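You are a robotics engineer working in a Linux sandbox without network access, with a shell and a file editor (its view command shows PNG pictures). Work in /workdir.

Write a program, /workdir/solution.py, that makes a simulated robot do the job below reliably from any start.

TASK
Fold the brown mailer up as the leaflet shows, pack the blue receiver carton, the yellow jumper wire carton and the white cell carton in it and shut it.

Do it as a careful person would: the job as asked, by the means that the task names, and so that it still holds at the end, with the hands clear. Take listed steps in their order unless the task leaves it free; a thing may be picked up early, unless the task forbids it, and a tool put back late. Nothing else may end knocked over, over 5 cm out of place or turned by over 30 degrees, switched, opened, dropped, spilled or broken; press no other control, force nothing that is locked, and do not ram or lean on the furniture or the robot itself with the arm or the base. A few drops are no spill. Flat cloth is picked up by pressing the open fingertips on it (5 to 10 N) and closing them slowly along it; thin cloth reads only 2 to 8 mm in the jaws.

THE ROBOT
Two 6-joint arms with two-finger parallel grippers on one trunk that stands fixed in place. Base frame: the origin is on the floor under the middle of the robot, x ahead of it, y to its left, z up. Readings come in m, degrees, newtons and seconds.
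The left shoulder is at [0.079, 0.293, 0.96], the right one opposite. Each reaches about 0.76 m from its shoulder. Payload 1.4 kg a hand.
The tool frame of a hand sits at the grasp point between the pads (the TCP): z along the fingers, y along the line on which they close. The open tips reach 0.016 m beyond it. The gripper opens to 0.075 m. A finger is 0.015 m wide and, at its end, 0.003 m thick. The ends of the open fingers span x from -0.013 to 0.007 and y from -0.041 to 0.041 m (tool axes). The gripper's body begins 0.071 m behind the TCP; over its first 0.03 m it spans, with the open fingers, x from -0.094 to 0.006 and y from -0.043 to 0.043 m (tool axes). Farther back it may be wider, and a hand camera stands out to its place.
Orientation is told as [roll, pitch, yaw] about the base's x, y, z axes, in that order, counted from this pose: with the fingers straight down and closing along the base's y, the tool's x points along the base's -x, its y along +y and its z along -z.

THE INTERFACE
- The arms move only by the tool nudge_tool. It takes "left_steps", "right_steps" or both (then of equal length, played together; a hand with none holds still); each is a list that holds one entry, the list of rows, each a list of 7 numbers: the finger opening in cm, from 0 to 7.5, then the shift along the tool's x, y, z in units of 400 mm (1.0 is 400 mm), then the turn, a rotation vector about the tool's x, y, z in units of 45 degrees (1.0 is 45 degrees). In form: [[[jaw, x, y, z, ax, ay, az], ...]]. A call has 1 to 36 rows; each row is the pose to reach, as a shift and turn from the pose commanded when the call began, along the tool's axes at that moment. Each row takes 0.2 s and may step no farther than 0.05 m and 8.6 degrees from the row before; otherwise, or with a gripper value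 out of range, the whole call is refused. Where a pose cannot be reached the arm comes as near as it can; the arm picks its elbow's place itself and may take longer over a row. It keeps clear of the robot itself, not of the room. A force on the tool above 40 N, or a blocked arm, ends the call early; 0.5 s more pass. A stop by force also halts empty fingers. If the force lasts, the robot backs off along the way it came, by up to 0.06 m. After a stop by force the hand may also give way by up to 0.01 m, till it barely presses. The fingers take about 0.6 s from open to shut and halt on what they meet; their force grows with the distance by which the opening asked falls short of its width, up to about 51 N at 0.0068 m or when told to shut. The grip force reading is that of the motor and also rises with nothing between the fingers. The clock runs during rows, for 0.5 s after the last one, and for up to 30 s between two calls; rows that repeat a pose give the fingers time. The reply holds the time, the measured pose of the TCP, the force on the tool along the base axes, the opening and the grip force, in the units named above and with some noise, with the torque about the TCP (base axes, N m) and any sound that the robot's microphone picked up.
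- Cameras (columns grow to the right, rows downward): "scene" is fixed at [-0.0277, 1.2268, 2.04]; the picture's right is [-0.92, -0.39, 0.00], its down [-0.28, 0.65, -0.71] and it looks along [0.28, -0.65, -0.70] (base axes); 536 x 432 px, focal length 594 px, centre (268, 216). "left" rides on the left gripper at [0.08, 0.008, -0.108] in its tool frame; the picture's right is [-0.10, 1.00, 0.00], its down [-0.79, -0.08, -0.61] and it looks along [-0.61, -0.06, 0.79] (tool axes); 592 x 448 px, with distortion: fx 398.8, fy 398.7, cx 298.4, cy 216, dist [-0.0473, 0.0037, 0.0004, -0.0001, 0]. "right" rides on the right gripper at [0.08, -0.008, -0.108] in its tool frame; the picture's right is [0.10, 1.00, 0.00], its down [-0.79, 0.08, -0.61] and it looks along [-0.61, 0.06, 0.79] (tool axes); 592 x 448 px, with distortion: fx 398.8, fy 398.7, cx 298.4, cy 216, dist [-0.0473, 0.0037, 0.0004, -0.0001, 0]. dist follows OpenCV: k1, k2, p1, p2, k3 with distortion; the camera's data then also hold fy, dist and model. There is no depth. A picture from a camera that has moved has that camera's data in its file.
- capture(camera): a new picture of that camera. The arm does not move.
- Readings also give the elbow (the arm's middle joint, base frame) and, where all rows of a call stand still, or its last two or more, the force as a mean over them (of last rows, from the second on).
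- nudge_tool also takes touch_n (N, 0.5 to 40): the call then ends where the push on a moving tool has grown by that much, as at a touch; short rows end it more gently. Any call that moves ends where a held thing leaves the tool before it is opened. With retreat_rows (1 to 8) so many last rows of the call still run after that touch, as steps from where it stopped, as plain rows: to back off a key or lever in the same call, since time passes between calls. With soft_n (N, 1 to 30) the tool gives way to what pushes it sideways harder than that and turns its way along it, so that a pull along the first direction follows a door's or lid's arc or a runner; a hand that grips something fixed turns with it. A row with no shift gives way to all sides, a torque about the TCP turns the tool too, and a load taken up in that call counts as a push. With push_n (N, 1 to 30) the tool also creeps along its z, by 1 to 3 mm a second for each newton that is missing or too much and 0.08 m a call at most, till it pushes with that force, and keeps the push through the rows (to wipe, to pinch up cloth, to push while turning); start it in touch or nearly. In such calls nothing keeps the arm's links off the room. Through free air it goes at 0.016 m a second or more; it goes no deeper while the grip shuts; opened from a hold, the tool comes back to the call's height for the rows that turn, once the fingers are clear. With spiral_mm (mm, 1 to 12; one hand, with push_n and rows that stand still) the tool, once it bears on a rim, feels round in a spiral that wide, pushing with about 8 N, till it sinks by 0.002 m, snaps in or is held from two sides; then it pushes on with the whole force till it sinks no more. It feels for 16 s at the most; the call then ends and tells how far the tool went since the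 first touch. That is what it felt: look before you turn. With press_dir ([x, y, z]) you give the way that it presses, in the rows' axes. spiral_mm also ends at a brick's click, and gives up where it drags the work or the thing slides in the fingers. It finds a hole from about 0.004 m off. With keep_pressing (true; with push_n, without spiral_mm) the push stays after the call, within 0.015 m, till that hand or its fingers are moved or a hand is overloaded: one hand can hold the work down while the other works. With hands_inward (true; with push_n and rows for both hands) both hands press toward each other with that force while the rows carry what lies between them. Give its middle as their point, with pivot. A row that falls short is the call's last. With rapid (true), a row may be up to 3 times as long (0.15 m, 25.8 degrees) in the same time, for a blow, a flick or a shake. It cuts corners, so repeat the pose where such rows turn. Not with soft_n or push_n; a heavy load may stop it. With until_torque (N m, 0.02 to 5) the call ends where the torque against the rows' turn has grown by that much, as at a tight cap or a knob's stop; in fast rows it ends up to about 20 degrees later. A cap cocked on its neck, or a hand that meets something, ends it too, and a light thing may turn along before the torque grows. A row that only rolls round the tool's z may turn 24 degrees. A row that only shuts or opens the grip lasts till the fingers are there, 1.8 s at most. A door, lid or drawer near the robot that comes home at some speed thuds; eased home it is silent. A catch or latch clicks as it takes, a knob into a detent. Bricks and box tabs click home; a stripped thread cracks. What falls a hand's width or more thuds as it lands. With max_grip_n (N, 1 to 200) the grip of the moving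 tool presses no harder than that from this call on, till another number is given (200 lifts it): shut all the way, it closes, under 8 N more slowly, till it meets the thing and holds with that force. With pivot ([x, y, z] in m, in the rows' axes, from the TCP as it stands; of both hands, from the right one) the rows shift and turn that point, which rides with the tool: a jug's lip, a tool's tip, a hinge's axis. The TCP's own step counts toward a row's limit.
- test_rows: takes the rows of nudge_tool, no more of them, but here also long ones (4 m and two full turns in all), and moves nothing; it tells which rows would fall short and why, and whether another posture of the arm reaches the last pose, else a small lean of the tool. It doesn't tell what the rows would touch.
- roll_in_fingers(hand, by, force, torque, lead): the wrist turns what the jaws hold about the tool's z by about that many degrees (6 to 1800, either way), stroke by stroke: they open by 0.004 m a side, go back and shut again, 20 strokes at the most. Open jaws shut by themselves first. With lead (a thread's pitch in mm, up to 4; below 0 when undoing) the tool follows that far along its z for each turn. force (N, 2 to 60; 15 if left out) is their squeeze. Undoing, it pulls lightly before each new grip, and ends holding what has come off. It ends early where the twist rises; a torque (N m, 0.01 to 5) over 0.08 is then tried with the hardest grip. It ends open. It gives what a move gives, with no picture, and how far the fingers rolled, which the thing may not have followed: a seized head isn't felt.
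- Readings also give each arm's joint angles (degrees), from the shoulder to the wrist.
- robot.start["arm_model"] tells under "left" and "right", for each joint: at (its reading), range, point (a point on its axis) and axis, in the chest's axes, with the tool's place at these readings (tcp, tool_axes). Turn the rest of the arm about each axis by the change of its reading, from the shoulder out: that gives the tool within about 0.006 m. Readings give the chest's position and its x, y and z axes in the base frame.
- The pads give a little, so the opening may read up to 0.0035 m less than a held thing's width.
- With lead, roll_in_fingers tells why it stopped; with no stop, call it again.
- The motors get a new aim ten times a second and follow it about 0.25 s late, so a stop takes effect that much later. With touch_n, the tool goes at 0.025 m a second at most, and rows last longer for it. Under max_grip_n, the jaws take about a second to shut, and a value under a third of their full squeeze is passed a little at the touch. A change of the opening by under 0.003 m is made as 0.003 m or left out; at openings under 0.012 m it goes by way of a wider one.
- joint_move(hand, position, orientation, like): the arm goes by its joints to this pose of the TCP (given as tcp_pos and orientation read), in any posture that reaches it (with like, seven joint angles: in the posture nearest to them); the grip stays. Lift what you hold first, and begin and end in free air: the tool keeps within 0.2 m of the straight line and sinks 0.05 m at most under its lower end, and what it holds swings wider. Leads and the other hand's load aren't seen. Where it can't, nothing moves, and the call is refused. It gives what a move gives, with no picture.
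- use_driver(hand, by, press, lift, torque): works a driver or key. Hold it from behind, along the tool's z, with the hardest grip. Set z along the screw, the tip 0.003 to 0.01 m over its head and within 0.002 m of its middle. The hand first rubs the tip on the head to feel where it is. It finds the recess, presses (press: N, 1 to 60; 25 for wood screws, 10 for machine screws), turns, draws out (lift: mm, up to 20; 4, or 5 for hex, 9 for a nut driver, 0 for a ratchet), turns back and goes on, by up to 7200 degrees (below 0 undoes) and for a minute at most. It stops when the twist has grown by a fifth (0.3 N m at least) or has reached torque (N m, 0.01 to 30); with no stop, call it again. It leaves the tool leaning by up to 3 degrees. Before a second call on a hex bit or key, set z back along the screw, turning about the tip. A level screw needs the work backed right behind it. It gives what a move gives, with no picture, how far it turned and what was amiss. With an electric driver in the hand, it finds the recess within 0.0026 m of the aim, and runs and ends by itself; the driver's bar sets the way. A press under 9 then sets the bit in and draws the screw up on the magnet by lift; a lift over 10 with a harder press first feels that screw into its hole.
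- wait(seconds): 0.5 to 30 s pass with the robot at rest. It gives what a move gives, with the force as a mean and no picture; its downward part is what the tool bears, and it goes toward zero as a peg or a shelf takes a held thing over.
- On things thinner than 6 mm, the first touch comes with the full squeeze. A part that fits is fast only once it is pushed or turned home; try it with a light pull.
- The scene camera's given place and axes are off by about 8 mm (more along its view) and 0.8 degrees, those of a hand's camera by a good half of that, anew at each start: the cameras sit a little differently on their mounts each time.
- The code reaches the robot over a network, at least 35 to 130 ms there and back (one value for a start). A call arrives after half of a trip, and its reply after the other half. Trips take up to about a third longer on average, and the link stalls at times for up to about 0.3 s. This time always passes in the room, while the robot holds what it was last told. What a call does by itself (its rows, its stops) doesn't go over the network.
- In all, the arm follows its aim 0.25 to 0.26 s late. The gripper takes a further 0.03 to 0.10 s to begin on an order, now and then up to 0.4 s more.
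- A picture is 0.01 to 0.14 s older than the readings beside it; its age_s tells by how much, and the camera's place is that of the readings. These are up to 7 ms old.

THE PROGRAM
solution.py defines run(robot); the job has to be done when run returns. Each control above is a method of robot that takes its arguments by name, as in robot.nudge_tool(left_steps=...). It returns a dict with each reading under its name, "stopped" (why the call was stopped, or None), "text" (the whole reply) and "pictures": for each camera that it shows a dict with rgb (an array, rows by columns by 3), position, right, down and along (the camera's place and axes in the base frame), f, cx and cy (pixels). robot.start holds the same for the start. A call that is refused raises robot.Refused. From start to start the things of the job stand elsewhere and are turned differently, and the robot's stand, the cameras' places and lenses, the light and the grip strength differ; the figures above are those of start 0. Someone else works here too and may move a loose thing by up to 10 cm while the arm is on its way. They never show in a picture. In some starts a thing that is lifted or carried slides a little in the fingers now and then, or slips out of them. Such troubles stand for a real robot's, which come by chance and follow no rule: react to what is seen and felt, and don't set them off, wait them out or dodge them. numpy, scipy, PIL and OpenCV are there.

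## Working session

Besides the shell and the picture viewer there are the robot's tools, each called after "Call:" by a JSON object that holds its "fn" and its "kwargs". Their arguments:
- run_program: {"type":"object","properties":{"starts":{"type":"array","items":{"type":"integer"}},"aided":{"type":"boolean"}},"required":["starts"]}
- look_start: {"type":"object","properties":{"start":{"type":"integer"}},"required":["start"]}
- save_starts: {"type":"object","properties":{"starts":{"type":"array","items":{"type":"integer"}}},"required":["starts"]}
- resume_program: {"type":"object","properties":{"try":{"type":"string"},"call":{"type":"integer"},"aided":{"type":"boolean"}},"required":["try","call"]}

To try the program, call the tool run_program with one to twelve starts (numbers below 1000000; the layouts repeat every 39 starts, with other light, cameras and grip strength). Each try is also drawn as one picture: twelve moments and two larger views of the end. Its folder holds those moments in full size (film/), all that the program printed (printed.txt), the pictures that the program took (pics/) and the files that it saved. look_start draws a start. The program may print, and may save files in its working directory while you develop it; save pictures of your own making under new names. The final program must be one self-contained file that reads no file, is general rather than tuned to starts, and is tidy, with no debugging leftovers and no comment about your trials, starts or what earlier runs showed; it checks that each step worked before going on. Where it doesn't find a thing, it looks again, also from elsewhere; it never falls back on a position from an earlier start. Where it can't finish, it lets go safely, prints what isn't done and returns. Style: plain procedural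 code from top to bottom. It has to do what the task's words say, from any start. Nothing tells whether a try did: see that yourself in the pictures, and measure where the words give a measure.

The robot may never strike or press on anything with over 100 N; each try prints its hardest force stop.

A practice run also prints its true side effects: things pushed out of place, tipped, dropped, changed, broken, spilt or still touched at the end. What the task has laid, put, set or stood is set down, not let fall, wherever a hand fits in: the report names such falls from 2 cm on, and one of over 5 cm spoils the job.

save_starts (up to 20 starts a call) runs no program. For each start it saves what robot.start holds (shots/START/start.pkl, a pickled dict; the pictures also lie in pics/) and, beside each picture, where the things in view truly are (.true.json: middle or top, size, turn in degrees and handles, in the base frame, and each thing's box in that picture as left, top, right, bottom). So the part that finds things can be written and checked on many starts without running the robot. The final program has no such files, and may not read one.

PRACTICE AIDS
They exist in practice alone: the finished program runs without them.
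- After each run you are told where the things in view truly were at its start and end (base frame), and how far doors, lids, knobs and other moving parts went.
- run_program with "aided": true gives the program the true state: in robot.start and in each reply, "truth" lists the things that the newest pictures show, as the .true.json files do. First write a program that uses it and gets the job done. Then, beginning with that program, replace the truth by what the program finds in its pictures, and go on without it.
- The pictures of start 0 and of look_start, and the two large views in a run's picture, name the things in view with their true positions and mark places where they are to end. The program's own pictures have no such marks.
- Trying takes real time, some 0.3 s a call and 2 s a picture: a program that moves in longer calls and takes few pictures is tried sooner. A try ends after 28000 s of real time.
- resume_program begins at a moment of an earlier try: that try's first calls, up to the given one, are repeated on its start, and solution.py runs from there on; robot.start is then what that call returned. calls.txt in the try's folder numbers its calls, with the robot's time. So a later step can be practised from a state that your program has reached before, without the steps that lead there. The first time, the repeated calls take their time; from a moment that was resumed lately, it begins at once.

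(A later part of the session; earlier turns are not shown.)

```bash
cd /workdir && cat src/a_core.py src/b_0model.py
```

```text
import re
from contextlib import suppress

import numpy as np
import cv2
from scipy.ndimage import map_coordinates
from scipy.optimize import least_squares
from scipy.spatial import ConvexHull
from scipy.spatial.distance import cdist
from scipy.spatial.transform import Rotation

HANDS = ("left", "right")
SIDE = {"left": -1, "right": 1}
TABLE = 0.740
BOARD = 0.003
TIP = np.array([0.0, 0.0, 0.016])
DOWN = np.diag([-1.0, 1.0, -1.0])
JOINTS = [0, 1, 3, 4, 5, 6]
STIFFNESS = np.array([80.0, 80.0, 80.0, 10.0, 10.0, 10.0])
FRICTION = np.radians([0.44, 1.47, 1.08, 1.28, 1.07, 1.02])
SAG = np.radians([0.0, -0.18, -0.18, 0.0, 0.0, 0.0])
X, Y, Z = np.eye(3)
GRIPPER_BODY = np.array([(x, y, z) for x in (-0.094, 0.008) for y in (-0.045, 0.045) for z in (-0.075, -0.107)])
GRIPPER_CAMERA = np.array([(x, y, z) for x in (0.072, 0.104) for y in (-0.022, 0.022) for z in (-0.12, -0.152)])

world = {}
arms = {}


class Unfinished(Exception):
    """A step that could not be done."""


class Hindered(Exception):
    """A move that ended before its goal."""


# ---------------------------------------------------------------- geometry

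def turn(vector):
    """The rotation matrix of a rotation vector."""
    return cv2.Rodrigues(np.asarray(vector, float))[0]


def spin(axis, degrees):
    return turn(np.asarray(axis, float) * np.radians(degrees))


def turn_of(matrix):
    return Rotation.from_matrix(matrix).as_rotvec()


def unit(vector):
    vector = np.asarray(vector, float)
    return vector / np.linalg.norm(vector, axis=-1, keepdims=True)


def frame(axes=np.eye(3), origin=(0, 0, 0)):
    result = np.eye(4)
    result[:3, :3] = axes
    result[:3, 3] = origin
    return result


def place(pose, points):
    return np.asarray(points, float) @ pose[:3, :3].T + pose[:3, 3]


def flat_frame(x, y, angle, z=TABLE):
    return frame(turn(Z * angle), (x, y, z))


def heading(pose):
    return np.arctan2(pose[1, 0], pose[0, 0])


def wrap(angle):
    return (angle + np.pi) % (2 * np.pi) - np.pi


def blend(a, b, share):
    step = turn_of(b[:3, :3] @ a[:3, :3].T)
    return frame(turn(step * share) @ a[:3, :3], a[:3, 3] + share * (b[:3, 3] - a[:3, 3]))


def gap(a, b):
    """Distance in m and angle in degrees between two poses."""
    return (np.linalg.norm(a[:3, 3] - b[:3, 3]),
            np.degrees(np.linalg.norm(turn_of(a[:3, :3] @ b[:3, :3].T))))


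def shifted(pose, step):
    return frame(pose[:3, :3], pose[:3, 3] + step)


# -------------------------------------------------------------- kinematics

def chain(hand, q):
    """A point and the direction of each joint's axis, and the pose of the fingertips, at the joint angles q."""
    arm = arms[hand]
    axes, origin = np.eye(3), arm["shift"]
    points, lines = np.empty((6, 3)), np.empty((6, 3))
    for i in range(6):
        point, line = arm["point"][i], arm["axis"][i]
        points[i], lines[i] = axes @ point + origin, axes @ line
        axes = axes @ turn(line * (q[i] - arm["at"][i]))
        origin = points[i] - axes @ point
    return points, lines, frame(axes, origin) @ arm["home"]


def forward(hand, q):
    return chain(hand, q)[2]


def jacobian_at(hand, q):
    points, lines, pose = chain(hand, q)
    return np.vstack([np.cross(lines, pose[:3, 3] - points).T, lines.T])


def inverse(hand, pose, q):
    """Joint angles near q for a pose of the fingertips, and by how much they miss it."""
    low, high = arms[hand]["range"].T
    weight = np.array([1, 1, 1, 0.1, 0.1, 0.1])
    q = np.array(q, float)
    for _ in range(40):
        now = forward(hand, q)
        error = weight * np.r_[pose[:3, 3] - now[:3, 3], turn_of(pose[:3, :3] @ now[:3, :3].T)]
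        if np.linalg.norm(error) < 1e-5:
            break
        jacobian = jacobian_at(hand, q) * weight[:, None]
        push = jacobian.T @ error
        jacobian[:, ((q <= low) & (push < 0)) | ((q >= high) & (push > 0))] = 0
        step = jacobian.T @ np.linalg.solve(jacobian @ jacobian.T + 1e-5 * np.eye(6), error)
        if np.abs(step).max() < 1e-6:
            break
        q = np.clip(q + step * min(1, 0.3 / np.abs(step).max()), low, high)
    return q, np.linalg.norm(error)


def read_pose(hand):
    reply = world["reply"]
    axes = Rotation.from_euler("xyz", reply[hand + "_orientation"], degrees=True).as_matrix() @ DOWN
    return frame(axes, reply[hand + "_tcp_pos"] + axes @ TIP + arms[hand]["shift"])


def read_joints(hand):
    q = np.radians(np.array(world["reply"][hand + "_joint angles"])[JOINTS])
    return inverse(hand, read_pose(hand), q)[0]


def true_pose(hand):
    """Where the fingertips are, by the readings and the calibration."""
    return forward(hand, read_joints(hand) + arms[hand]["offset"])


def set_up(robot):
    world.update(robot=robot, reply=robot.start, clicks=0, carrying=None, holder=None, rolled=[], cartons={}, packed=[],
                 angles={}, views=[], blanks=[])
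    chest = np.array([0.0, 0.0, round(robot.start["chest position"][2], 3)])
    for hand in HANDS:
        model = robot.start["arm_model"][hand]
        axes = Rotation.from_matrix(np.array(model["tool_axes"]).T).as_matrix()
        arms[hand] = arm = {
            "at": np.radians(np.array(model["at"])[JOINTS]),
            "range": np.radians(np.array(model["range"])[JOINTS]),
            "point": np.array(model["point"])[JOINTS] + chest,
            "axis": unit(np.array(model["axis"])[JOINTS]),
            "home": frame(axes, model["tcp"] + chest + axes @ TIP),
            "offset": np.zeros(6),
            "shift": np.zeros(3),
            "lead": np.zeros(6),
            "force": np.zeros(6),
            "jaw": 0.075,
            "mount": camera_mount(hand),
        }
        arm["q"] = read_joints(hand)
        arm["goal"] = arm["sent"] = forward(hand, arm["q"])


def camera_mount(hand):
    """The nominal pose of a hand's camera in the frame of the fingertips."""
    side = SIDE[hand]
    right, along = unit([0.1 * side, 1.0, 0.0]), unit([-0.6094, 0.0609 * side, 0.7905])
    axes = Rotation.from_matrix(np.array([right, np.cross(along, right), along]).T).as_matrix()
    return frame(axes, np.array([0.08, -0.008 * side, -0.108]) - TIP)


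# ------------------------------------------------------------------ motion

def play(aims, **options):
    """One call of rows (commanded pose, opening) for each moving hand; tells what cut it short, if anything."""
    to_tcp, steps = frame(origin=-TIP), {}
    for hand, rows in aims.items():
        back = np.linalg.inv(arms[hand]["sent"] @ to_tcp)
        steps[hand + "_steps"] = [[]]
        for pose, jaw in rows[:36]:
            step = back @ pose @ to_tcp
            row = np.r_[100 * jaw, step[:3, 3] / 0.4, turn_of(step[:3, :3]) / np.radians(45)]
            steps[hand + "_steps"][0].append(row.tolist())
            arms[hand]["sent"], arms[hand]["jaw"] = pose, jaw
    reply = world["reply"] = world["robot"].nudge_tool(**steps, **options)
    world["clicks"] += reply["text"].count("click")
    return reply["stopped"] or ("a pose was out of reach" if "out of reach" in reply["text"] else "")


def send(aims, **options):
    """Plays any number of rows. A stop also unloads the resting hand, which then gets its command again."""
    while any(aims.values()):
        aims, played = within_steps(aims), 36
        trouble = play(aims, **options)
        if world["reply"]["stopped"]:
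            for hand in set(HANDS) - set(aims):
                row, arms[hand]["sent"] = (arms[hand]["sent"], arms[hand]["jaw"]), adopt_pose(hand)
                if play(within_steps({hand: [row]})):
                    synchronise(hand)
        if "left the tool" in trouble and not world["carrying"]:
            for hand in aims:
                arms[hand]["sent"] = adopt_pose(hand)
            played = max(1, int((re.findall(r"row (\d+)", trouble) or [1])[0]) - 1)
        elif trouble:
            for hand in aims:
                synchronise(hand)
            raise Hindered(trouble)
        aims = {hand: rows[played:] for hand, rows in aims.items()}


def adopt_pose(hand):
    """Makes the pose that the arm is commanded to known, by a joint move to where it stands."""
    pose = forward(hand, read_joints(hand))
    angles = Rotation.from_matrix(pose[:3, :3] @ DOWN).as_euler("xyz", degrees=True)
    position = place(pose, -TIP) - arms[hand]["shift"]
    with suppress(world["robot"].Refused):
        world["reply"] = world["robot"].joint_move(hand=hand, position=position.tolist(), orientation=angles.tolist(),
                                                   like=world["reply"][hand + "_joint angles"])
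    return pose


def synchronise(hand):
    """Gives up the arm's goal for the pose in which it stands."""
    arm = arms[hand]
    arm.update(q=read_joints(hand) + arm["offset"], lead=np.zeros(6), force=np.zeros(6))
    arm.update(sent=adopt_pose(hand), goal=forward(hand, arm["q"]))


def command(hand):
    """The pose to ask for, so that the soft joints come to rest at their goal and bear the wanted force."""
    arm = arms[hand]
    low, high = arm["range"].T
    strain = jacobian_at(hand, arm["q"]).T @ arm["force"] / STIFFNESS
    q = arm["q"] - arm["offset"] + arm["lead"] + SAG + strain
    return forward(hand, np.clip(q, low + 0.002, high - 0.002))


def plan(hand, stops, speed, jaw):
    """Rows through poses or (pose, force or wrench) pairs, with a lead on each joint that makes up for its friction."""
    arm = arms[hand]
    rows = []
    for stop in stops:
        pose, force = stop if isinstance(stop, tuple) else (stop, np.zeros(3))
        force = np.r_[force, np.zeros(6 - len(force))]
        begin, before = arm["goal"], arm["force"]
        distance, angle = gap(begin, pose)
        count = int(np.ceil(max(1, distance / (0.2 * speed) - 0.01, angle / 5.5, np.linalg.norm(force - before) / 3)))
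        for share in np.arange(1, count + 1) / count:
            q = inverse(hand, blend(begin, pose, share), arm["q"])[0]
            limit = np.maximum(FRICTION, np.abs(arm["lead"]))
            arm["lead"] = np.clip(arm["lead"] + 8 * (q - arm["q"]), -limit, limit)
            if np.abs(q - arm["q"]).max() > 1e-3:
                arm["lead"] = np.clip(arm["lead"], -FRICTION, FRICTION)
            arm["q"], arm["force"] = q, before + share * (force - before)
            rows.append((command(hand), jaw))
        arm["goal"] = pose
    return rows


def within_steps(aims):
    """Splits rows, for all hands alike, wherever one would step too far."""
    result = {hand: [] for hand in aims}
    last = {hand: arms[hand]["sent"] for hand in aims}
    for row in zip(*aims.values()):
        now = dict(zip(aims, row))
        parts = max(int(np.ceil((np.array(gap(last[hand], now[hand][0])) / (0.045, 8.0)).max())) for hand in aims)
        parts = max(parts, 1)
        for hand, (pose, jaw) in now.items():
            result[hand] += [(blend(last[hand], pose, (k + 1) / parts), jaw) for k in range(parts)]
            last[hand] = pose
    return result


def move(paths, speed=0.15, jaw=None, rest=0, **options):
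    """Takes the fingertips of one hand or both through lists of poses."""
    aims = {}
    for hand, poses in paths.items():
        opening = jaw.get(hand) if isinstance(jaw, dict) else jaw
        rows = plan(hand, poses, speed, arms[hand]["jaw"] if opening is None else opening)
        aims[hand] = rows
    count = max(len(rows) for rows in aims.values()) + rest
    send({hand: rows + rows[-1:] * (count - len(rows)) for hand, rows in aims.items()}, **options)


def go(hand, *poses, speed=0.2, jaw=None, rest=0):
    move({hand: list(poses)}, speed, jaw, rest)


def settle(*hands, within=0.0012):
    """Corrects what friction has left of a move through free air."""
    for _ in range(4):
        aims = {}
        for hand in hands:
            arm = arms[hand]
            if gap(true_pose(hand), forward(hand, arm["q"]))[0] < within:
                continue
            error = arm["q"] - arm["offset"] - read_joints(hand)
            held = (arm["lead"] + error) * np.sign(error)
            fresh = np.sign(error) * np.maximum(held, 0.85 * FRICTION)
            arm["lead"] = np.where(np.abs(error) > np.radians(0.1), fresh, arm["lead"] * 0.8)
            aims[hand] = [(command(hand), arm["jaw"])] * 3
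        if not aims:
            return
        send(aims)


def tool(position, yaw=0.0, pitch=0.0, roll=0.0):
    """A pose of the fingertips: straight down, then rolled, pitched and turned."""
    return frame(spin(Z, yaw) @ spin(Y, pitch) @ spin(X, roll) @ DOWN, position)


def bearing(hand, point):
    base = arms[hand]["point"][0]
    return np.degrees(np.arctan2(point[1] - base[1], point[0] - base[0]))


def solve(hand, pose, margin=3.0):
    """Joint angles for a pose that keep clear of the joints' limits, or None."""
    low, high = arms[hand]["range"].T
    for twist in (0.0, 1.5, -1.5):
        q, miss = inverse(hand, pose, np.array([np.radians(bearing(hand, pose[:3, 3])), 0.6, 1.6, 0.9, 1.57, twist]))
        if miss < 1e-4 and np.minimum(q - low, high - q).min() > np.radians(margin):
            return q
    return None


def fits(hand, pose, margin=8.0):
    """Whether the arm reaches a pose with room to spare and the gripper stays clear of the robot's own shelf."""
    corners = place(pose, np.vstack([GRIPPER_BODY, GRIPPER_CAMERA]))
    return bool(np.all((corners[:, 0] > 0.18) | (corners[:, 2] > 0.9) & (corners[:, 0] > 0.13))) and solve(hand, pose, margin) is not None


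def joint_path(hand, begin, pose):
    """Poses from the joint angles begin to a pose, each joint turning evenly, no lower than the straight line."""
    end = solve(hand, pose, 0.5)
    if end is None:
        raise Hindered("a pose was out of reach")
    shares = np.linspace(0, 1, 2 + int(np.abs(end - begin).max() / 0.1))[1:]
    poses = [forward(hand, begin + (end - begin) * share) for share in shares]
    for stop, share in zip(poses, shares):
        stop[2, 3] = max(stop[2, 3], forward(hand, begin)[2, 3] * (1 - share) + pose[2, 3] * share)
    return poses


def travel(hand, pose, jaw=None, speed=0.25, rest=0):
    go(hand, *joint_path(hand, arms[hand]["q"], pose), speed=speed, jaw=jaw, rest=rest)
# -------------------------------------------------------------- the mailer
# Its frame: the middle of the base's underside, x to the right wall, y to the lid. Each panel is told as it
# lies in the flat blank: the panel it hangs on, the way that leads away from that, the crease's distance
# from the middle, and its corners in mm. Panels that come in pairs end in "+" and "-".

def both_halves(half):
    return half + [(-x, y) for x, y in half[::-1]]


def make_panels():
    middle = {
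        "base": (None, Y, 0, both_halves([(90.9, -54), (90.9, 54)])),
        "front": ("base", -Y, 54, both_halves([(0, -106.6), (7, -109.6), (10, -116.6), (87.3, -116.6), (87.3, -54)])),
        "back": ("base", Y, 54, both_halves([(87.3, 54), (87.3, 117.2)])),
        "lid": ("back", Y, 117.2, both_halves([(79.3, 117.2), (79.3, 222)])),
        "tuck": ("lid", Y, 222, both_halves([(76, 222), (76, 265), (71, 277), (60, 281.5)]))}
    paired = {
        "front ear": ("front", 87.3, [(87.3, -114.8), (111, -113.5), (135.6, -100), (135.6, -61), (132, -58), (87.3, -58)]),
        "back ear": ("back", 87.3, [(87.3, 58), (132, 58), (135.6, 61), (135.6, 100), (111, 113.5), (87.3, 114.8)]),
        "wing": ("lid", 79.3, [(79.3, 118), (90, 120), (101, 125.5), (111, 133), (122, 146), (133, 164), (133, 196),
                               (79.3, 216)]),
        "outer": ("base", 90.9, [(90.9, -55.5), (153.9, -55.5), (153.9, 55.5), (90.9, 55.5)]),
        "top": ("outer", 153.9, [(153.9, -52.3), (160.6, -52.3), (160.6, 52.3), (153.9, 52.3)]),
        "inner": ("top", 160.6, [(160.6, -52), (220.3, -48.3), (220.3, 48.3), (160.6, 52)])}
    panels = {name: (parent, way, crease / 1000, np.array(corners) / 1000)
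              for name, (parent, way, crease, corners) in middle.items()}
    for sign, side in (("+", 1), ("-", -1)):
        for name, (parent, crease, corners) in paired.items():
            panels[name + sign] = (parent + sign if parent in paired else parent, side * X, crease / 1000,
                                   np.array(corners[::side]) * (side, 1) / 1000)
    return panels


PANELS = make_panels()


def panel_poses(box, angles):
    """For each panel, the pose that takes it from the flat blank to where it is at these crease angles."""
    poses = {None: box}
    for name, (parent, way, crease, _) in PANELS.items():
        axes, pivot = spin(np.cross(way, Z), angles.get(name, 0.0)), way * crease + Z * BOARD / 2
        poses[name] = poses[parent] @ frame(axes, pivot - axes @ pivot)
    return poses
```

```bash
cd /workdir && cat src/b_vision.py src/b_wtrack.py src/b_xcarton.py
```

```text
# ----------------------------------------------------------------- cameras

def take(name):
    """A picture with its lens and, for a hand's camera, the joint angles that go with it."""
    data = world["robot"].capture(camera=name)["pictures"][name]
    return view_of(name, data)


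def view_of(name, data):
    axes = Rotation.from_matrix(np.array([data["right"], data["down"], data["along"]]).T).as_matrix()
    view = {"name": name, "rgb": np.asarray(data["rgb"]), "pose": frame(axes, data["position"]),
            "focal": np.array([data["f"], data.get("fy", data["f"])]),
            "centre": np.array([data["cx"], data["cy"]]) - 0.5,
            "lens": np.array(data.get("dist", np.zeros(5)), float)}
    if name in HANDS:
        arm = arms[name]
        read = shifted(view["pose"], arm["shift"]) @ np.linalg.inv(camera_mount(name))
        view["q"] = inverse(name, read, read_joints(name))[0]
        view["jaw"] = world["reply"][name + "_grip_width"]
        view["pose"] = forward(name, view["q"] + arm["offset"]) @ arm["mount"]
    elif "scene" in world:
        view["pose"] = world["scene"]
    view["free"] = free_pixels(view)
    return view


def project(view, points, pose=None):
    pose = view["pose"] if pose is None else pose
    local = (np.asarray(points) - pose[:3, 3]) @ pose[:3, :3]
    depth = np.maximum(local[..., 2], 1e-3)
    x, y = local[..., 0] / depth, local[..., 1] / depth
    square = np.minimum(x * x + y * y, 2.0)
    k1, k2, p1, p2, k3 = view["lens"]
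    gain = 1 + square * (k1 + square * (k2 + square * k3))
    bent = np.stack([x * gain + 2 * p1 * x * y + p2 * (square + 2 * x * x),
                     y * gain + 2 * p2 * x * y + p1 * (square + 2 * y * y)], -1)
    return bent * view["focal"] + view["centre"]


def sample(image, pixels, outside=np.nan, order=1):
    return map_coordinates(image, [pixels[..., 1], pixels[..., 0]], order=order, cval=outside)


FINGER = np.array([(0.0065, 0.0, 0.0), (0.0065, 0.0025, 0.0), (-0.006, 0.0, 0.0), (-0.006, 0.0025, 0.0),
                   (0.0065, 0.0, -0.075), (0.0065, 0.027, -0.072), (-0.075, 0.0, -0.062), (-0.075, 0.027, -0.062)])


def finger_corners(jaw):
    return [(FINGER + (0, jaw / 2, 0)) * (1, side, 1) for side in (-1, 1)]


def free_pixels(view):
    """Zero where the camera's own gripper, or for the scene camera an arm, may be in the picture."""
    free = np.ones(view["rgb"].shape[:2], np.uint8)
    if view["name"] in HANDS:
        arm = arms[view["name"]]
        body = [(x, y, -0.072) for x in (0.004, -0.09) for y in (-0.06, 0.06)] + [(0.004, y, -0.1) for y in (-0.06, 0.06)]
        hulls = [project(view, corners, arm["mount"]) for corners in finger_corners(view["jaw"]) + [np.array(body)]]
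        width = 7 if arm.get("calibrated") else 41
    else:
        hulls, width = [], 5
        for hand in HANDS:
            points, _, pose = chain(hand, arms[hand]["q"])
            parts = finger_corners(arms[hand]["jaw"]) + [GRIPPER_BODY, np.vstack([GRIPPER_CAMERA, (0, 0, -0.14)])]
            joints = [*points[1:4], *place(pose, [(-0.044, 0, -0.2), (-0.044, 0, -0.12)])]
            links = [np.vstack([end + 0.05 * np.vstack([np.eye(3), -np.eye(3)]) for end in ends]) for ends in zip(joints, joints[1:])]
            hulls += [project(view, corners) for corners in [place(pose, part) for part in parts] + links]
    for pixels in hulls:
        cv2.fillConvexPoly(free, cv2.convexHull(pixels.clip(-2000, 2000).round().astype(np.int32)), 0)
    return cv2.erode(free, cv2.getStructuringElement(cv2.MORPH_ELLIPSE, (width, width)))


def top_view(view, image, xs, ys, z, pose=np.eye(4)):
    """An image as seen on a level grid; NaN where the camera doesn't see the grid."""
    gx, gy = np.meshgrid(xs, ys)
    pixels = project(view, place(pose, np.stack([gx, gy, np.full_like(gx, z)], -1)))
    return np.where(sample(view["free"], pixels, 0, 0) > 0, sample(image, pixels), np.nan)


def log_colours(view, blur=1.0):
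    """The logarithms of a picture's red, green and blue."""
    return np.log(cv2.GaussianBlur(view["rgb"].astype(np.float32), (0, 0), blur) + 4).transpose(2, 0, 1)


def card_votes(view):
    """+1 where the picture has the card's colour, -1 where it has another, 0 where it can't tell."""
    red, green, blue = log_colours(view)
    lit = (green > np.percentile(green, 80) - 1.0) & (view["free"] > 0)
    warm = red - blue - np.clip(np.percentile((red - blue)[lit], 20), -0.15, 0.05) if lit.any() else red - blue
    card = (warm > 0.22) & (warm < 0.85) & (red - green > -0.06) & (red - green < 0.29)
    return np.where(lit, np.where(card, 1.0, -1.0), 0.0).astype(np.float32)


# --------------------------------------------------------------- the blank
# Its frame: the middle of the base's underside, x to the right wall, y to the lid.

HALF_OUTLINE = np.array([
    (10, -116.6), (87.3, -116.6), (87.3, -114.8), (111, -113.5), (135.6, -100), (135.6, -61), (132, -58),
    (90, -58), (90, -55.5), (153.9, -55.5), (153.9, -52.3), (220.3, -48.3), (220.3, 48.3), (153.9, 52.3),
    (153.9, 55.5), (90, 55.5), (90, 58), (132, 58), (135.6, 61), (135.6, 100), (111, 113.5), (87.3, 114.8),
    (80, 118), (90, 120), (101, 125.5), (111, 133), (122, 146), (133, 164), (133, 196), (81, 215.5),
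    (81, 222), (76, 222), (76, 265), (71, 277), (60, 281.5), (0, 281.5)]) / 1000
OUTLINE = np.vstack([HALF_OUTLINE, HALF_OUTLINE[::-1] * (-1, 1)])
SLOT = np.array([(82, 17), (82, 39), (86.5, 39), (86.5, 17)]) / 1000


def outline_marks():
    """Points along the blank's cut edges and slots, with their outward directions."""
    edges = list(zip(HALF_OUTLINE, HALF_OUTLINE[1:]))
    for slot in (SLOT, SLOT[::-1] * (1, -1)):
        edges += list(zip(slot, np.roll(slot, -1, 0)))
    points, outward = [], []
    for a, b in edges:
        length = np.linalg.norm(b - a)
        if length < 0.008 or 0.055 < abs(a[1]) < 0.059 and a[1] == b[1]:
            continue
        for along in np.arange(0.003, length - 0.0029, 0.005):
            for side in (1, -1):
                points.append(np.r_[(a + (b - a) * along / length) * (side, 1), BOARD])
                outward.append(np.array([(b[1] - a[1]) * side, a[0] - b[0], 0]) / length)
    return np.array(points), np.array(outward)


def search_blank(views, near=None):
    """The flat blank's rough pose and how well it fits, by matching its shape to the card's colour."""
    cell, half = 0.005, 64
    xs, ys, angles = np.arange(-0.15, 1.0, cell), np.arange(-0.5, 0.8, cell), np.radians(np.arange(0, 360, 3))
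    if near is not None:
        xs, ys = (near[axis, 3] + cell * np.arange(-half - 12, half + 13) for axis in (0, 1))
        angles = heading(near) + np.radians(np.arange(-12, 13, 2))
    votes = sum(np.nan_to_num(top_view(v, card_votes(v), xs, ys, TABLE + BOARD)) for v in views)
    votes, best = np.clip(votes, -1, 1).astype(np.float32), (-1, None)
    for angle in angles:
        shape = np.zeros((2 * half + 1,) * 2, np.uint8)
        corners = OUTLINE @ turn(Z * angle)[:2, :2].T / cell + half
        cv2.fillPoly(shape, [(corners * 16).round().astype(np.int32)], 1, shift=4)
        rim = cv2.dilate(shape, np.ones((9, 9), np.uint8)) - shape
        pattern = (0.5 * shape / shape.sum() - 0.5 * rim / rim.sum()).astype(np.float32)
        _, score, _, (i, j) = cv2.minMaxLoc(cv2.matchTemplate(votes, pattern, cv2.TM_CCORR))
        if score > best[0]:
            best = (score, flat_frame(xs[i + half], ys[j + half], angle))
    return best[1], best[0]


def find_edges(view, image, points, outward, reach, least, pose=None):
    """Seeks a fall of the image across each mark; gives the marks found, their pixels and directions."""
    pixels = project(view, points, pose)
    along = project(view, points + np.cross(Z, outward) * 1e-3, pose) - pixels
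    across = unit(along[:, ::-1] * (1, -1) + 1e-9)
    across *= np.sign(((project(view, points + outward * 1e-3, pose) - pixels) * across).sum(1))[:, None]
    steps = np.arange(-reach - 1, reach + 1.01, 0.25)
    line = pixels[:, None] + steps[:, None] * across[:, None]
    profile = sample(image, line)
    fall = np.nan_to_num(profile[:, :-8] - profile[:, 8:]) * sample(view["free"], line[:, 4:-4], 0, 0)
    index = fall.argmax(1)
    found = (fall.max(1) > least) & (index > 0) & (index < fall.shape[1] - 1)
    found &= sample(view["free"], pixels, 0, 0) > 0
    return found, (pixels + steps[4:-4][index][:, None] * across)[found], across[found]


def nudged(pose, change):
    return frame(turn(change[:3]) @ pose[:3, :3], pose[:3, 3] + change[3:])


def fit_camera(view, blank, reaches=(20, 12, 8, 5, 3, 2)):
    """Fits the camera's pose to the blank's edges, and keeps in the view how the camera sees the blank."""
    rgb = cv2.GaussianBlur(view["rgb"].astype(np.float32), (0, 0), 0.8)
    image = rgb[..., 0] - rgb[..., 2]
    marks, outward = outline_marks()
    points, outward = place(blank, marks), outward @ blank[:3, :3].T
    pose = view["pose"]
    for reach in reaches:
        found, pixels, across = find_edges(view, image, points, outward, reach, 12, pose)
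        if found.sum() < 30:
            return False

        def misses(change):
            now = nudged(pose, change)
            prior = np.r_[turn_of(now[:3, :3] @ view["pose"][:3, :3].T) / 0.03, (now - view["pose"])[:3, 3] / 0.008]
            return np.r_[((project(view, points[found], now) - pixels) * across).sum(1), prior * reach / 4]

        fit = least_squares(misses, np.zeros(6), loss="cauchy", f_scale=max(0.5, reach / 4))
        pose = nudged(pose, fit.x)
    good = np.abs(fit.fun[:-6]) < 1.2
    view["sees"] = np.linalg.inv(pose) @ blank
    seen = sample(view["free"], project(view, points, pose), 0, 0).sum()
    return good.sum() > max(40, 0.55 * seen)


def fingertip_pixels(views):
    """Where the two open fingers end in a hand's pictures."""
    grey = np.percentile([view["rgb"].astype(np.float32).mean(2) for view in views], 70, axis=0)
    mount = camera_mount(views[0]["name"])
    tips = []
    for corners in finger_corners(views[0]["jaw"]):
        u, v = project(views[0], corners[0], mount).round().astype(int)
        patch = cv2.resize(grey[v - 35:v + 55, u - 45:u + 45], None, fx=4, fy=4, interpolation=cv2.INTER_CUBIC)
        dark = patch < (np.percentile(patch[240:], 10) + np.median(patch[:80])) / 2
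        _, labels, stats, _ = cv2.connectedComponentsWithStats(dark.astype(np.uint8))
        rows, columns = np.nonzero(labels == 1 + stats[1:, cv2.CC_STAT_AREA].argmax())
        end = np.argsort(rows, kind="stable")[:600]
        tips.append((np.array([columns[end].mean(), rows[end].mean()]) + 0.5) / 4 - 0.5 + (u - 45, v - 35))
    return np.array(tips)
# ------------------------------------------------------ tracking the mailer

RANGES = {"front": (0, 110), "back": (0, 110), "lid": (-20, 94), "tuck": (-10, 125), "front ear": (-20, 135),
          "back ear": (-30, 135), "wing": (-15, 135), "outer": (0, 90), "top": (0, 99), "inner": (0, 110)}


def make_marks():
    """Points along all cut edges and creases: their panel, place, outward direction and whether on a crease."""
    marks = []
    for index, (name, (parent, way, crease, corners)) in enumerate(PANELS.items()):
        corners = np.c_[corners, np.full(len(corners), BOARD / 2)]
        hinges = [(other[1], other[2]) for other in PANELS.values() if other[0] == name]
        for a, b in zip(corners, np.roll(corners, -1, 0)):
            length = np.linalg.norm(b - a)
            if length < 0.005 or any(max(abs(a @ way - at), abs(b @ way - at)) < 1e-4 for way, at in hinges):
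                continue
            outward = np.cross(b - a, Z) / length
            outward *= np.sign(outward @ (a - corners.mean(0)))
            folds = bool(parent) and max(abs(a @ way - crease), abs(b @ way - crease)) < 1e-4
            count = max(1, round(length / 0.005))
            marks += [(index, a + (b - a) * (k + 0.5) / count, outward, folds) for k in range(count)]
    return [np.array(column) for column in zip(*marks)]


MARK_PANEL, MARK_POINT, MARK_OUTWARD, MARK_FOLDS = make_marks()
PARENT = np.array([list(PANELS).index(panel[0] or "base") for panel in PANELS.values()])
HULLS = [ConvexHull(panel[3]).equations for panel in PANELS.values()]


def stacked_poses(box, angles):
    return np.array([pose for name, pose in panel_poses(box, angles).items() if name])


def hidden(eye, points, poses, owners=()):
    """Which points lie behind a panel, seen from the eye; the panels that they belong to don't count."""
    result = np.zeros(len(points), bool)
    depth = np.linalg.norm(points - eye, axis=1)
    for index, (pose, hull) in enumerate(zip(poses, HULLS)):
        begin, rays = (eye - pose[:3, 3]) @ pose[:3, :3], (points - eye) @ pose[:3, :3]
        share = (BOARD / 2 - begin[2]) / np.where(np.abs(rays[:, 2]) < 1e-9, 1e-9, rays[:, 2])
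        hits = begin[:2] + share[:, None] * rays[:, :2]
        behind = (share > 0) & ((1 - share) * depth > 0.001) & ((hits @ hull[:, :2].T + hull[:, 2]).max(1) < 0.0005)
        result |= behind & ~np.any([owner == index for owner in owners], axis=0)
    return result


def visible_marks(view, poses):
    """The marks that a camera sees, each moved to the face of the board that shows its edge: panel, place, direction."""
    eye, own = view["pose"][:3, 3], poses[MARK_PANEL]
    points = np.einsum("nij,nj->ni", own[:, :3, :3], MARK_POINT) + own[:, :3, 3]
    outward, normal, parent = np.einsum("nij,nj->ni", own[:, :3, :3], MARK_OUTWARD), own[:, :3, 2], poses[PARENT[MARK_PANEL], :3, 2]
    facing, beyond, facing_parent = (((eye - points) * way).sum(1) for way in (normal, outward, parent))
    corner = (normal + parent) / np.maximum(1 + (normal * parent).sum(1), 0.8)[:, None]
    inner = (facing > 0) & (facing_parent > 0)
    shift = np.where(MARK_FOLDS[:, None], corner * np.where(inner, 1, -0.8)[:, None], -normal * np.sign(facing * beyond)[:, None])
    points = points + shift * BOARD / 2
    seen = ~MARK_FOLDS | ((normal * parent).sum(1) < 0.8)
    seen &= ~hidden(eye, points, poses, (MARK_PANEL, np.where(MARK_FOLDS, PARENT[MARK_PANEL], -1)))
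    seen &= sample(view["free"], project(view, points), 0, 0) > 0
    local = np.einsum("nji,nj->ni", own[:, :3, :3], points - own[:, :3, 3])
    return MARK_PANEL[seen], local[seen], points[seen], np.cross(normal, outward)[seen]


def colour_planes(view):
    """Brightness and warmth of a picture."""
    if "planes" not in view:
        rgb = cv2.GaussianBlur(view["rgb"].astype(np.float32), (0, 0), 0.7)
        view["planes"] = rgb.mean(2), rgb[..., 0] - rgb[..., 2]
    return view["planes"]


def edge_profiles(view, points, along, reach):
    """How plain an edge the picture has at each offset across a model's edges, 1 being plain; also the pixels there."""
    pixels = project(view, points)
    along = unit(project(view, points + along * 1e-3) - pixels + 1e-9)
    across = along[:, ::-1] * (1, -1)
    line = pixels[:, None] + np.arange(-reach - 1, reach + 1.01, 0.5)[:, None] * across[:, None]
    bright, warm = (np.mean([sample(plane, line + aside * along[:, None]) for aside in (-2.5, 0, 2.5)], axis=0)
                    for plane in colour_planes(view))
    steps = np.hypot((bright[:, 4:] - bright[:, :-4]) / 0.12, (warm[:, 4:] - warm[:, :-4]) / 0.085)
    steps = np.nan_to_num(steps) / (np.nan_to_num(bright, nan=100).mean(1, keepdims=True) + 12)
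    return steps * sample(view["free"], line[:, 2:-2], 0, 0), line[:, 2:-2], across


def edge_support(view, box, angles, reach=1.5):
    """For each mark in sight, from 0 to 1, how plain an edge lies there; and weights that count each edge once."""
    strength, line, _ = edge_profiles(view, *visible_marks(view, stacked_poses(box, angles))[2:], reach)
    pixels = line.mean(1)
    crowding = np.exp(-cdist(pixels, pixels, "sqeuclidean") / 40).sum(1)
    return (np.minimum(strength, 1) * np.exp(-np.linspace(-0.7, 0.7, strength.shape[1]) ** 2)).max(1), 1 / crowding


def fit_mailer(view, box, angles, loose, reaches, give=1.0):
    """Fits the mailer's pose and the loose panels' angles to a picture's edges; give allows for the camera's errors."""
    def state(values):
        return nudged(box, values[:6]), {**angles, **{name: angles.get(name, 0.0) + np.degrees(change)
                                                     for name, change in zip(loose, values[6:])}}

    def misses(values):
        poses = stacked_poses(*state(values))[panels]
        points = np.einsum("nij,nj->ni", poses[:, :3, :3], local) + poses[:, :3, 3]
        return np.r_[((project(view, points) - pixels) * across).sum(1), np.tile(values / spread, 8)]

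    values = np.zeros(6 + len(loose))
    spread = np.r_[0.002 * give, 0.002 * give, 0.1, 0.02, 0.02, 0.0006 * give, [0.2] * len(loose)]
    for reach in reaches:
        panels, local, points, along = visible_marks(view, stacked_poses(*state(values)))
        strength, line, across = edge_profiles(view, points, along, reach)
        peaks = np.zeros_like(strength)
        peaks[:, 1:-1] = strength[:, 1:-1] * (strength[:, 1:-1] >= np.maximum(strength[:, 2:], strength[:, :-2]))
        peaks = np.minimum(peaks, 3) * np.exp(-np.linspace(-1, 1, strength.shape[1]) ** 2)
        good = peaks.max(1) > 0.4
        panels, local, pixels, across = panels[good], local[good], line[good, peaks[good].argmax(1)], across[good]
        values = least_squares(misses, values, loss="cauchy", f_scale=max(1.0, reach / 4), x_scale=spread, max_nfev=6).x
    return state(values)


def scan_angle(view, box, angles, name, reach):
    """The angles with one panel turned to where a picture supports the mailer's edges best."""
    def score(trial):
        support, weight = edge_support(view, box, trial, reach)
        return (support - 0.5) @ weight - 0.01 * abs(trial[name] - angles.get(name, 0.0))

    low, high = RANGES[name.rstrip("+-")]
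    trials = [{**angles, name: angle} for angle in np.arange(low, high + 1, 2.0 if name in ("back", "lid") else 3.0)]
    tucked_in = [{**trial, "tuck": 179 - trial["lid"]} for trial in trials if name == "lid" and trial["lid"] > 60]
    return max(trials + tucked_in, key=score)


def free_panels():
    """The panels that no rolled side wall holds."""
    held = [name + SIGN[hand] for hand in world["rolled"] for name in ROLLED] + ["front", "back"] * len(world["rolled"])
    return [name for name in PANELS if name not in held + ["base"]]


def match_mailer(view, box, angles, names):
    """Fits the mailer to a hand's picture, the named panels at any angle: how well, its pose and its angles."""
    loose = [name for name in free_panels() if name in names or name in ("front", "back", "tuck") and angles.get("back", 0) > 6]
    box, angles = fit_mailer(view, box, angles, loose, (16, 12, 8, 5, 3))
    for reach, reaches in ((3, (8, 5, 3)), (2, (4, 2))):
        for name in names:
            if name in loose:
                angles = scan_angle(view, box, angles, name, reach)
        box, angles = fit_mailer(view, box, angles, loose, reaches)
    support, weight = edge_support(view, box, angles)
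    return support @ weight / max(weight.sum(), 60), box, angles


def search_mailer(views, box, angles):
    """The mailer's rough pose round about an earlier one, by matching its silhouette to the card's colour."""
    def score(pose):
        total = 0.0
        for view, votes in zip(views, all_votes):
            shape = np.zeros(votes.shape, np.uint8)
            pixels = (project(view, place(pose, np.vstack(outlines))).clip(-2000, 2000) * 4).round().astype(np.int32)
            for corners in np.split(pixels, np.cumsum([len(outline) for outline in outlines])[:-1]):
                cv2.fillConvexPoly(shape, corners, 1, shift=4)
            total += votes[shape > 0].sum() * (np.linalg.norm((view["pose"] - box)[:3, 3]) / view["focal"][0]) ** 2
        return total

    all_votes = [card_votes(view)[::4, ::4] for view in views]
    outlines = [place(pose, np.c_[panel[3], np.zeros(len(panel[3]))])
                for pose, panel in zip(stacked_poses(np.eye(4), angles), PANELS.values())]
    for step, count in ((0.025, 6), (0.01, 2), (0.004, 2)):
        shifts = step * np.arange(-count, count + 1)
        box = max((flat_frame(box[0, 3] + x, box[1, 3] + y, heading(box) + 6 * turned)
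                   for x in shifts for y in shifts for turned in shifts), key=score)
    return box


def locate(hand, names):
    """Finds the mailer in new pictures of a hand's camera and the scene camera; tells whether it did."""
    view, scene = take(hand), take("scene")
    fit = match_mailer(view, world["box"], world["angles"], names)
    if fit[0] < 0.82:
        starts = world["box"], search_mailer([view, scene], world["box"], world["angles"])
        fit = max((match_mailer(view, box, world["angles"], PANELS) for box in starts), key=lambda fit: fit[0])
    quality, box, angles = fit
    log("  fit", round(quality, 2))
    if quality < 0.75:
        return False
    box = flat_frame(*box[:2, 3], heading(box))
    if "scene" in world:
        second = fit_mailer(scene, box, angles, [], (3, 2, 2), 0.1)[0]
        support = edge_support(scene, second, angles, 1)[0]
        if support.sum() > max(60, 0.6 * len(support)) and np.all(np.array(gap(box, second)) < (0.008, 2)):
            box = shifted(box, 0.5 * (second - box)[:3, 3] * (1, 1, 0))
    world.update(box=box, angles=angles)
    return True
# ----------------------------------------------------- finding the cartons
# A carton's frame stands on the table under its middle, with x along its length.

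CARTONS = {"blue": (0.062, 0.042, 0.017), "yellow": (0.070, 0.038, 0.016), "white": (0.050, 0.036, 0.018)}


def carton_planes(view, name):
    """An image that steps up by 1 or more into a carton of this colour, and one that is 1 on what such a top shows."""
    red, green, blue = log_colours(view, 0.8)
    if name == "white":
        grey, tint = (red + green + blue) / 3, np.abs(cv2.blur(red - blue, (3, 3)))
        printed = cv2.blur(np.float32(cv2.morphologyEx(grey, cv2.MORPH_BLACKHAT, np.ones((9, 9))) > 0.15), (7, 7))
        return (grey - 2 * np.maximum(tint - 0.2, 0)) / 0.1, np.where(tint < 0.45, np.clip(printed * 10, 0.25, 2), -2.0)
    colour = blue - red if name == "blue" else np.minimum(red, green) - blue
    return colour / 0.3, np.where(colour > 0.7, 2.0, 0.0)


def match_carton(view, name, floor, middle, reach, cell, angles):
    """The best place for a carton on a floor round about a point, and the share of its outline that the picture shows."""
    length, width, height = CARTONS[name]
    half, count = np.round(np.array([width, length]) / 2 / cell).astype(int), round(reach / cell)
    near, far = max(1, round(0.0015 / cell)), round(0.004 / cell)
    margin = half.max() + far
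    steps = cell * np.arange(-count - margin, count + margin + 1)
    plane, marks = carton_planes(view, name)
    best = (0.0, None)
    for angle in angles:
        pose = flat_frame(*middle, angle, floor)
        eye = place(np.linalg.inv(pose), view["pose"][:3, 3])
        top, foot = (top_view(view, plane, steps, steps, z, pose) for z in (height, height * (name == "white")))
        score = 0
        for axis in (0, 1):
            for side in (1, -1):
                def falls(image):
                    fall = np.roll(image, side * near, axis) - np.maximum(*(np.roll(image, -side * k, axis) for k in (near, far)))
                    return np.nan_to_num(fall / (0.5 + np.abs(fall)))

                facing = np.expand_dims(side * (eye[1 - axis] - steps) > 0, 1 - axis)
                strip = (2 * half[1] + 1, 1) if axis == 0 else (1, 2 * half[0] + 1)
                score = score + np.roll(cv2.blur(np.where(facing, falls(foot), falls(top)), strip), -side * half[axis], axis) / 4
        inside = cv2.blur(np.nan_to_num(top_view(view, marks, steps, steps, height, pose)), tuple(2 * half[::-1] - 1))
        score = (score * np.clip(inside / 0.4, 0, 1))[margin:-margin, margin:-margin]
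        _, value, _, (i, j) = cv2.minMaxLoc(score)
        if value > best[0]:
            best = value, pose @ frame(origin=(steps[margin + i], steps[margin + j], 0))
    return best


def spot_carton(view, name, middle, reach, floor=TABLE, least=0.55):
    """A carton's pose from a picture, or None."""
    score, pose = match_carton(view, name, floor, middle, reach, 0.002, np.radians(np.arange(0, 180, 6)))
    if score < 0.6 * least:
        return None
    score, pose = match_carton(view, name, floor, pose[:2, 3], 0.005, 0.0005, heading(pose) + np.radians(np.arange(-6, 7)))
    log("  carton", name, round(score, 2))
    return pose if score > least else None
```

```bash
cd /workdir && cat src/c_calib.py src/h_main.py
```

```text
# ------------------------------------------------------------- calibration

def park_pose(hand):
    side = SIDE[hand]
    return tool((0.25, -0.36 * side, 0.93), yaw=15 * side)


def looking_pose(hand, target, distance, yaw, pitch, roll=0.0):
    """A pose from which the hand's camera has the target in the clear part of its picture."""
    camera = tool((0, 0, 0), yaw, pitch, roll) @ arms[hand]["mount"]
    sight = camera[:3, :3] @ unit([0, -0.2, 1])
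    return tool(target - distance * sight - camera[:3, 3], yaw, pitch, roll)


def hand_corners(jaw=0.075):
    return np.vstack([GRIPPER_BODY, GRIPPER_CAMERA, *finger_corners(jaw)])


def survey(blank, count):
    """Pictures of the flat blank by each hand in turn, from postures that differ as much as they can."""
    views = []
    for hand in HANDS:
        middle = place(blank, BLANK_MIDDLE)
        target = middle + 0.04 * unit((arms[hand]["point"][0] - middle) * (1, 1, 0))
        poses = [looking_pose(hand, target, distance, bearing(hand, target) + yaw, pitch, roll) for distance in (0.27, 0.34)
                 for yaw in (-60, -30, 0, 30, 60) for pitch in (-25, -5, 15) for roll in (-25, 0, 25)]
        corners = [place(pose, hand_corners()) for pose in poses]
        poses = [pose for pose, points in zip(poses, corners) if points[:, 2].min() > TABLE + 0.06 and points[:, 0].max() < 0.62
                 and (SIDE[hand] * points[:, 1]).max() < 0.22 and fits(hand, pose)]
        postures, used = np.array([solve(hand, pose) for pose in poses]), [view["q"] for view in world["views"] if view["name"] == hand]
        for _ in range(min(count, len(poses))):
            news = np.min([np.linalg.norm(postures - q, axis=1) for q in used or [arms[hand]["q"]]], axis=0)
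            used.append(postures[news.argmax()])
            travel(hand, poses[news.argmax()], 0.075, rest=2)
            view = take(hand)
            if fit_camera(view, search_blank([view], blank)[0]):
                views.append(view)
        travel(hand, park_pose(hand))
    return views


def calibrate(views, blank):
    """Adds pictures of the blank at one place and fits that place, the joints' zero errors, the arms' stands and the
    cameras' mounts. An arm's stand is taken to make up for the zero errors under its shoulder. Tells whether all agrees."""
    def misses(values):
        backs, result = [np.linalg.inv(flat_frame(*row)) for row in values[30:].reshape(-1, 3)], []
        for hand, part in zip(HANDS, values[:30].reshape(2, 15)):
            mount, shift = nudged(camera_mount(hand), part[6:12]), part[12:] - arms[hand]["shift"]
            left_over = place(forward(hand, usual[hand] + part[:6]) - forward(hand, usual[hand]), -TIP) + part[12:]
            result += [part[:6] / (0.013, 0.013, 0.015, 0.035, 0.035, 0.035), part[6:9] / 0.006, part[9:12] / 0.003,
                       left_over / 0.0015, (project(own[hand][0], tip_marks, mount) - tips[hand]).ravel() / 0.5]
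            for view in own[hand]:
                error = backs[view["blank"]] @ shifted(forward(hand, view["q"] + part[:6]), shift) @ mount @ view["sees"]
                result += [(place(error, middle) - middle) / 0.001, turn_of(error[:3, :3]) / 0.006]
        return np.concatenate(result)

    if min(sum(view["name"] == hand for view in views) for hand in HANDS) < 2:
        return False
    views = world["views"] + [dict(view, blank=len(world["blanks"])) for view in views]
    blanks = world["blanks"] + [np.r_[blank[:2, 3], heading(blank)]]
    own = {hand: [view for view in views if view["name"] == hand] for hand in HANDS}
    usual = {hand: solve(hand, tool((0.34, -0.32 * SIDE[hand], 0.81))) for hand in HANDS}
    tips = {hand: fingertip_pixels(own[hand]) for hand in HANDS}
    tip_marks = np.array([(0.0047, side * (0.0375 + 0.0012), 0) for side in (-1, 1)])
    middle = np.array([0, 0.03, BOARD])
    fit = least_squares(misses, np.r_[np.zeros(30), np.ravel(blanks)], loss="soft_l1", f_scale=2.0, x_scale=0.01)
    log("calibrated", len(views), np.sqrt(np.mean(fit.fun ** 2)), np.abs(fit.fun).max(), fit.x[-3:])
    if np.abs(fit.fun).max() > 9:
        return False
    for hand, part in zip(HANDS, fit.x[:30].reshape(2, 15)):
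        arm = arms[hand]
        log(hand, np.degrees(part[:6]), np.degrees(part[6:9]), part[9:] * 1000)
        arm.update(q=arm["q"] - arm["offset"] + part[:6], sent=shifted(arm["sent"], part[12:] - arm["shift"]))
        arm.update(offset=part[:6], mount=nudged(camera_mount(hand), part[6:12]), shift=part[12:], calibrated=True)
        arm["goal"] = forward(hand, arm["q"])
    world.update(box=flat_frame(*fit.x[-3:]), views=views, blanks=blanks)
    scene = take("scene")
    if fit_camera(scene, search_blank([scene], world["box"])[0], (5, 3, 2)):
        world["scene"] = world["box"] @ np.linalg.inv(scene["sees"])
    found_box()
    return True


def find_mailer():
    """Finds the flat blank and calibrates both arms and all cameras on it."""
    for hand in HANDS:
        synchronise(hand)
    for ahead in (None, 0.4, 0.52, 0.32):
        move({hand: [park_pose(hand)] for hand in HANDS}, 0.2, 0.075, 2)
        views = [take(name) for name in ("scene", *HANDS)]
        for hand in HANDS if ahead else ():
            target = np.array([ahead, 0.1 - 0.06 * SIDE[hand], TABLE])
            travel(hand, looking_pose(hand, target, 0.36, bearing(hand, target), -5), rest=2)
            views.append(take(hand))
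            travel(hand, park_pose(hand))
        blank, score = search_blank(views)
        log("search", score)
        if score > 0.25 and calibrate(survey(blank, 5), blank):
            return
    raise Unfinished("the flat mailer isn't found")


def calibrate_again():
    for hand in HANDS:
        travel(hand, park_pose(hand))
    return calibrate(survey(world["box"], 4), world["box"])
# ------------------------------------------------------------------ the job

def choose_place():
    """Keeps the work within the stretch of table on which the things lie."""
    outline = outline_at(world["box"])
    corners = np.vstack([footprint(name, pose) for name, pose in world["cartons"].items()])
    world["near"] = min(walls_outline()[:, 0].min(), corners[:, 0].min())
    world["far"] = max(outline[:, 0].max(), corners[:, 0].max(), 0.62)
    world["right"] = min(-0.15, min(pose[1, 3] for pose in world["cartons"].values()))
    world["place"] = np.array([np.clip(world["far"] - 0.235, 0.4, 0.43), 0.13])


def stage_found():
    find_mailer()
    find_cartons(*CARTONS)
    choose_place()


def stage_placed():
    clear_cartons()
    for _ in range(3):
        place_blank()
        if calibrate_again():
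            break
        stand_by(*HANDS)
        look("right")


def stage_back():
    stand_by(*HANDS)
    work("left", raise_back_wall, ("back",), 70)


def stage_front():
    work("right", raise_front_wall, ("front", "back"), 72)


def stage_right():
    fold_side("right")


def stage_left():
    fold_side("left")


def stage_packed():
    pack()


def stage_wings():
    stand_by("left")
    look("left")
    for hand in ("right", "left"):
        work(hand, fold_wing, ("wing" + SIGN[hand], "lid"), 83)


def stage_tuck():
    work("right", crease_tuck, ("tuck", "lid"), 35)


def stage_shut():
    work("left", shut_lid, ("lid", "tuck"), 88)
    for hand in HANDS:
        travel(hand, park_pose(hand))


STAGES = ["found", "placed", "back", "front", "right", "left", "packed", "wings", "tuck", "shut"]
```

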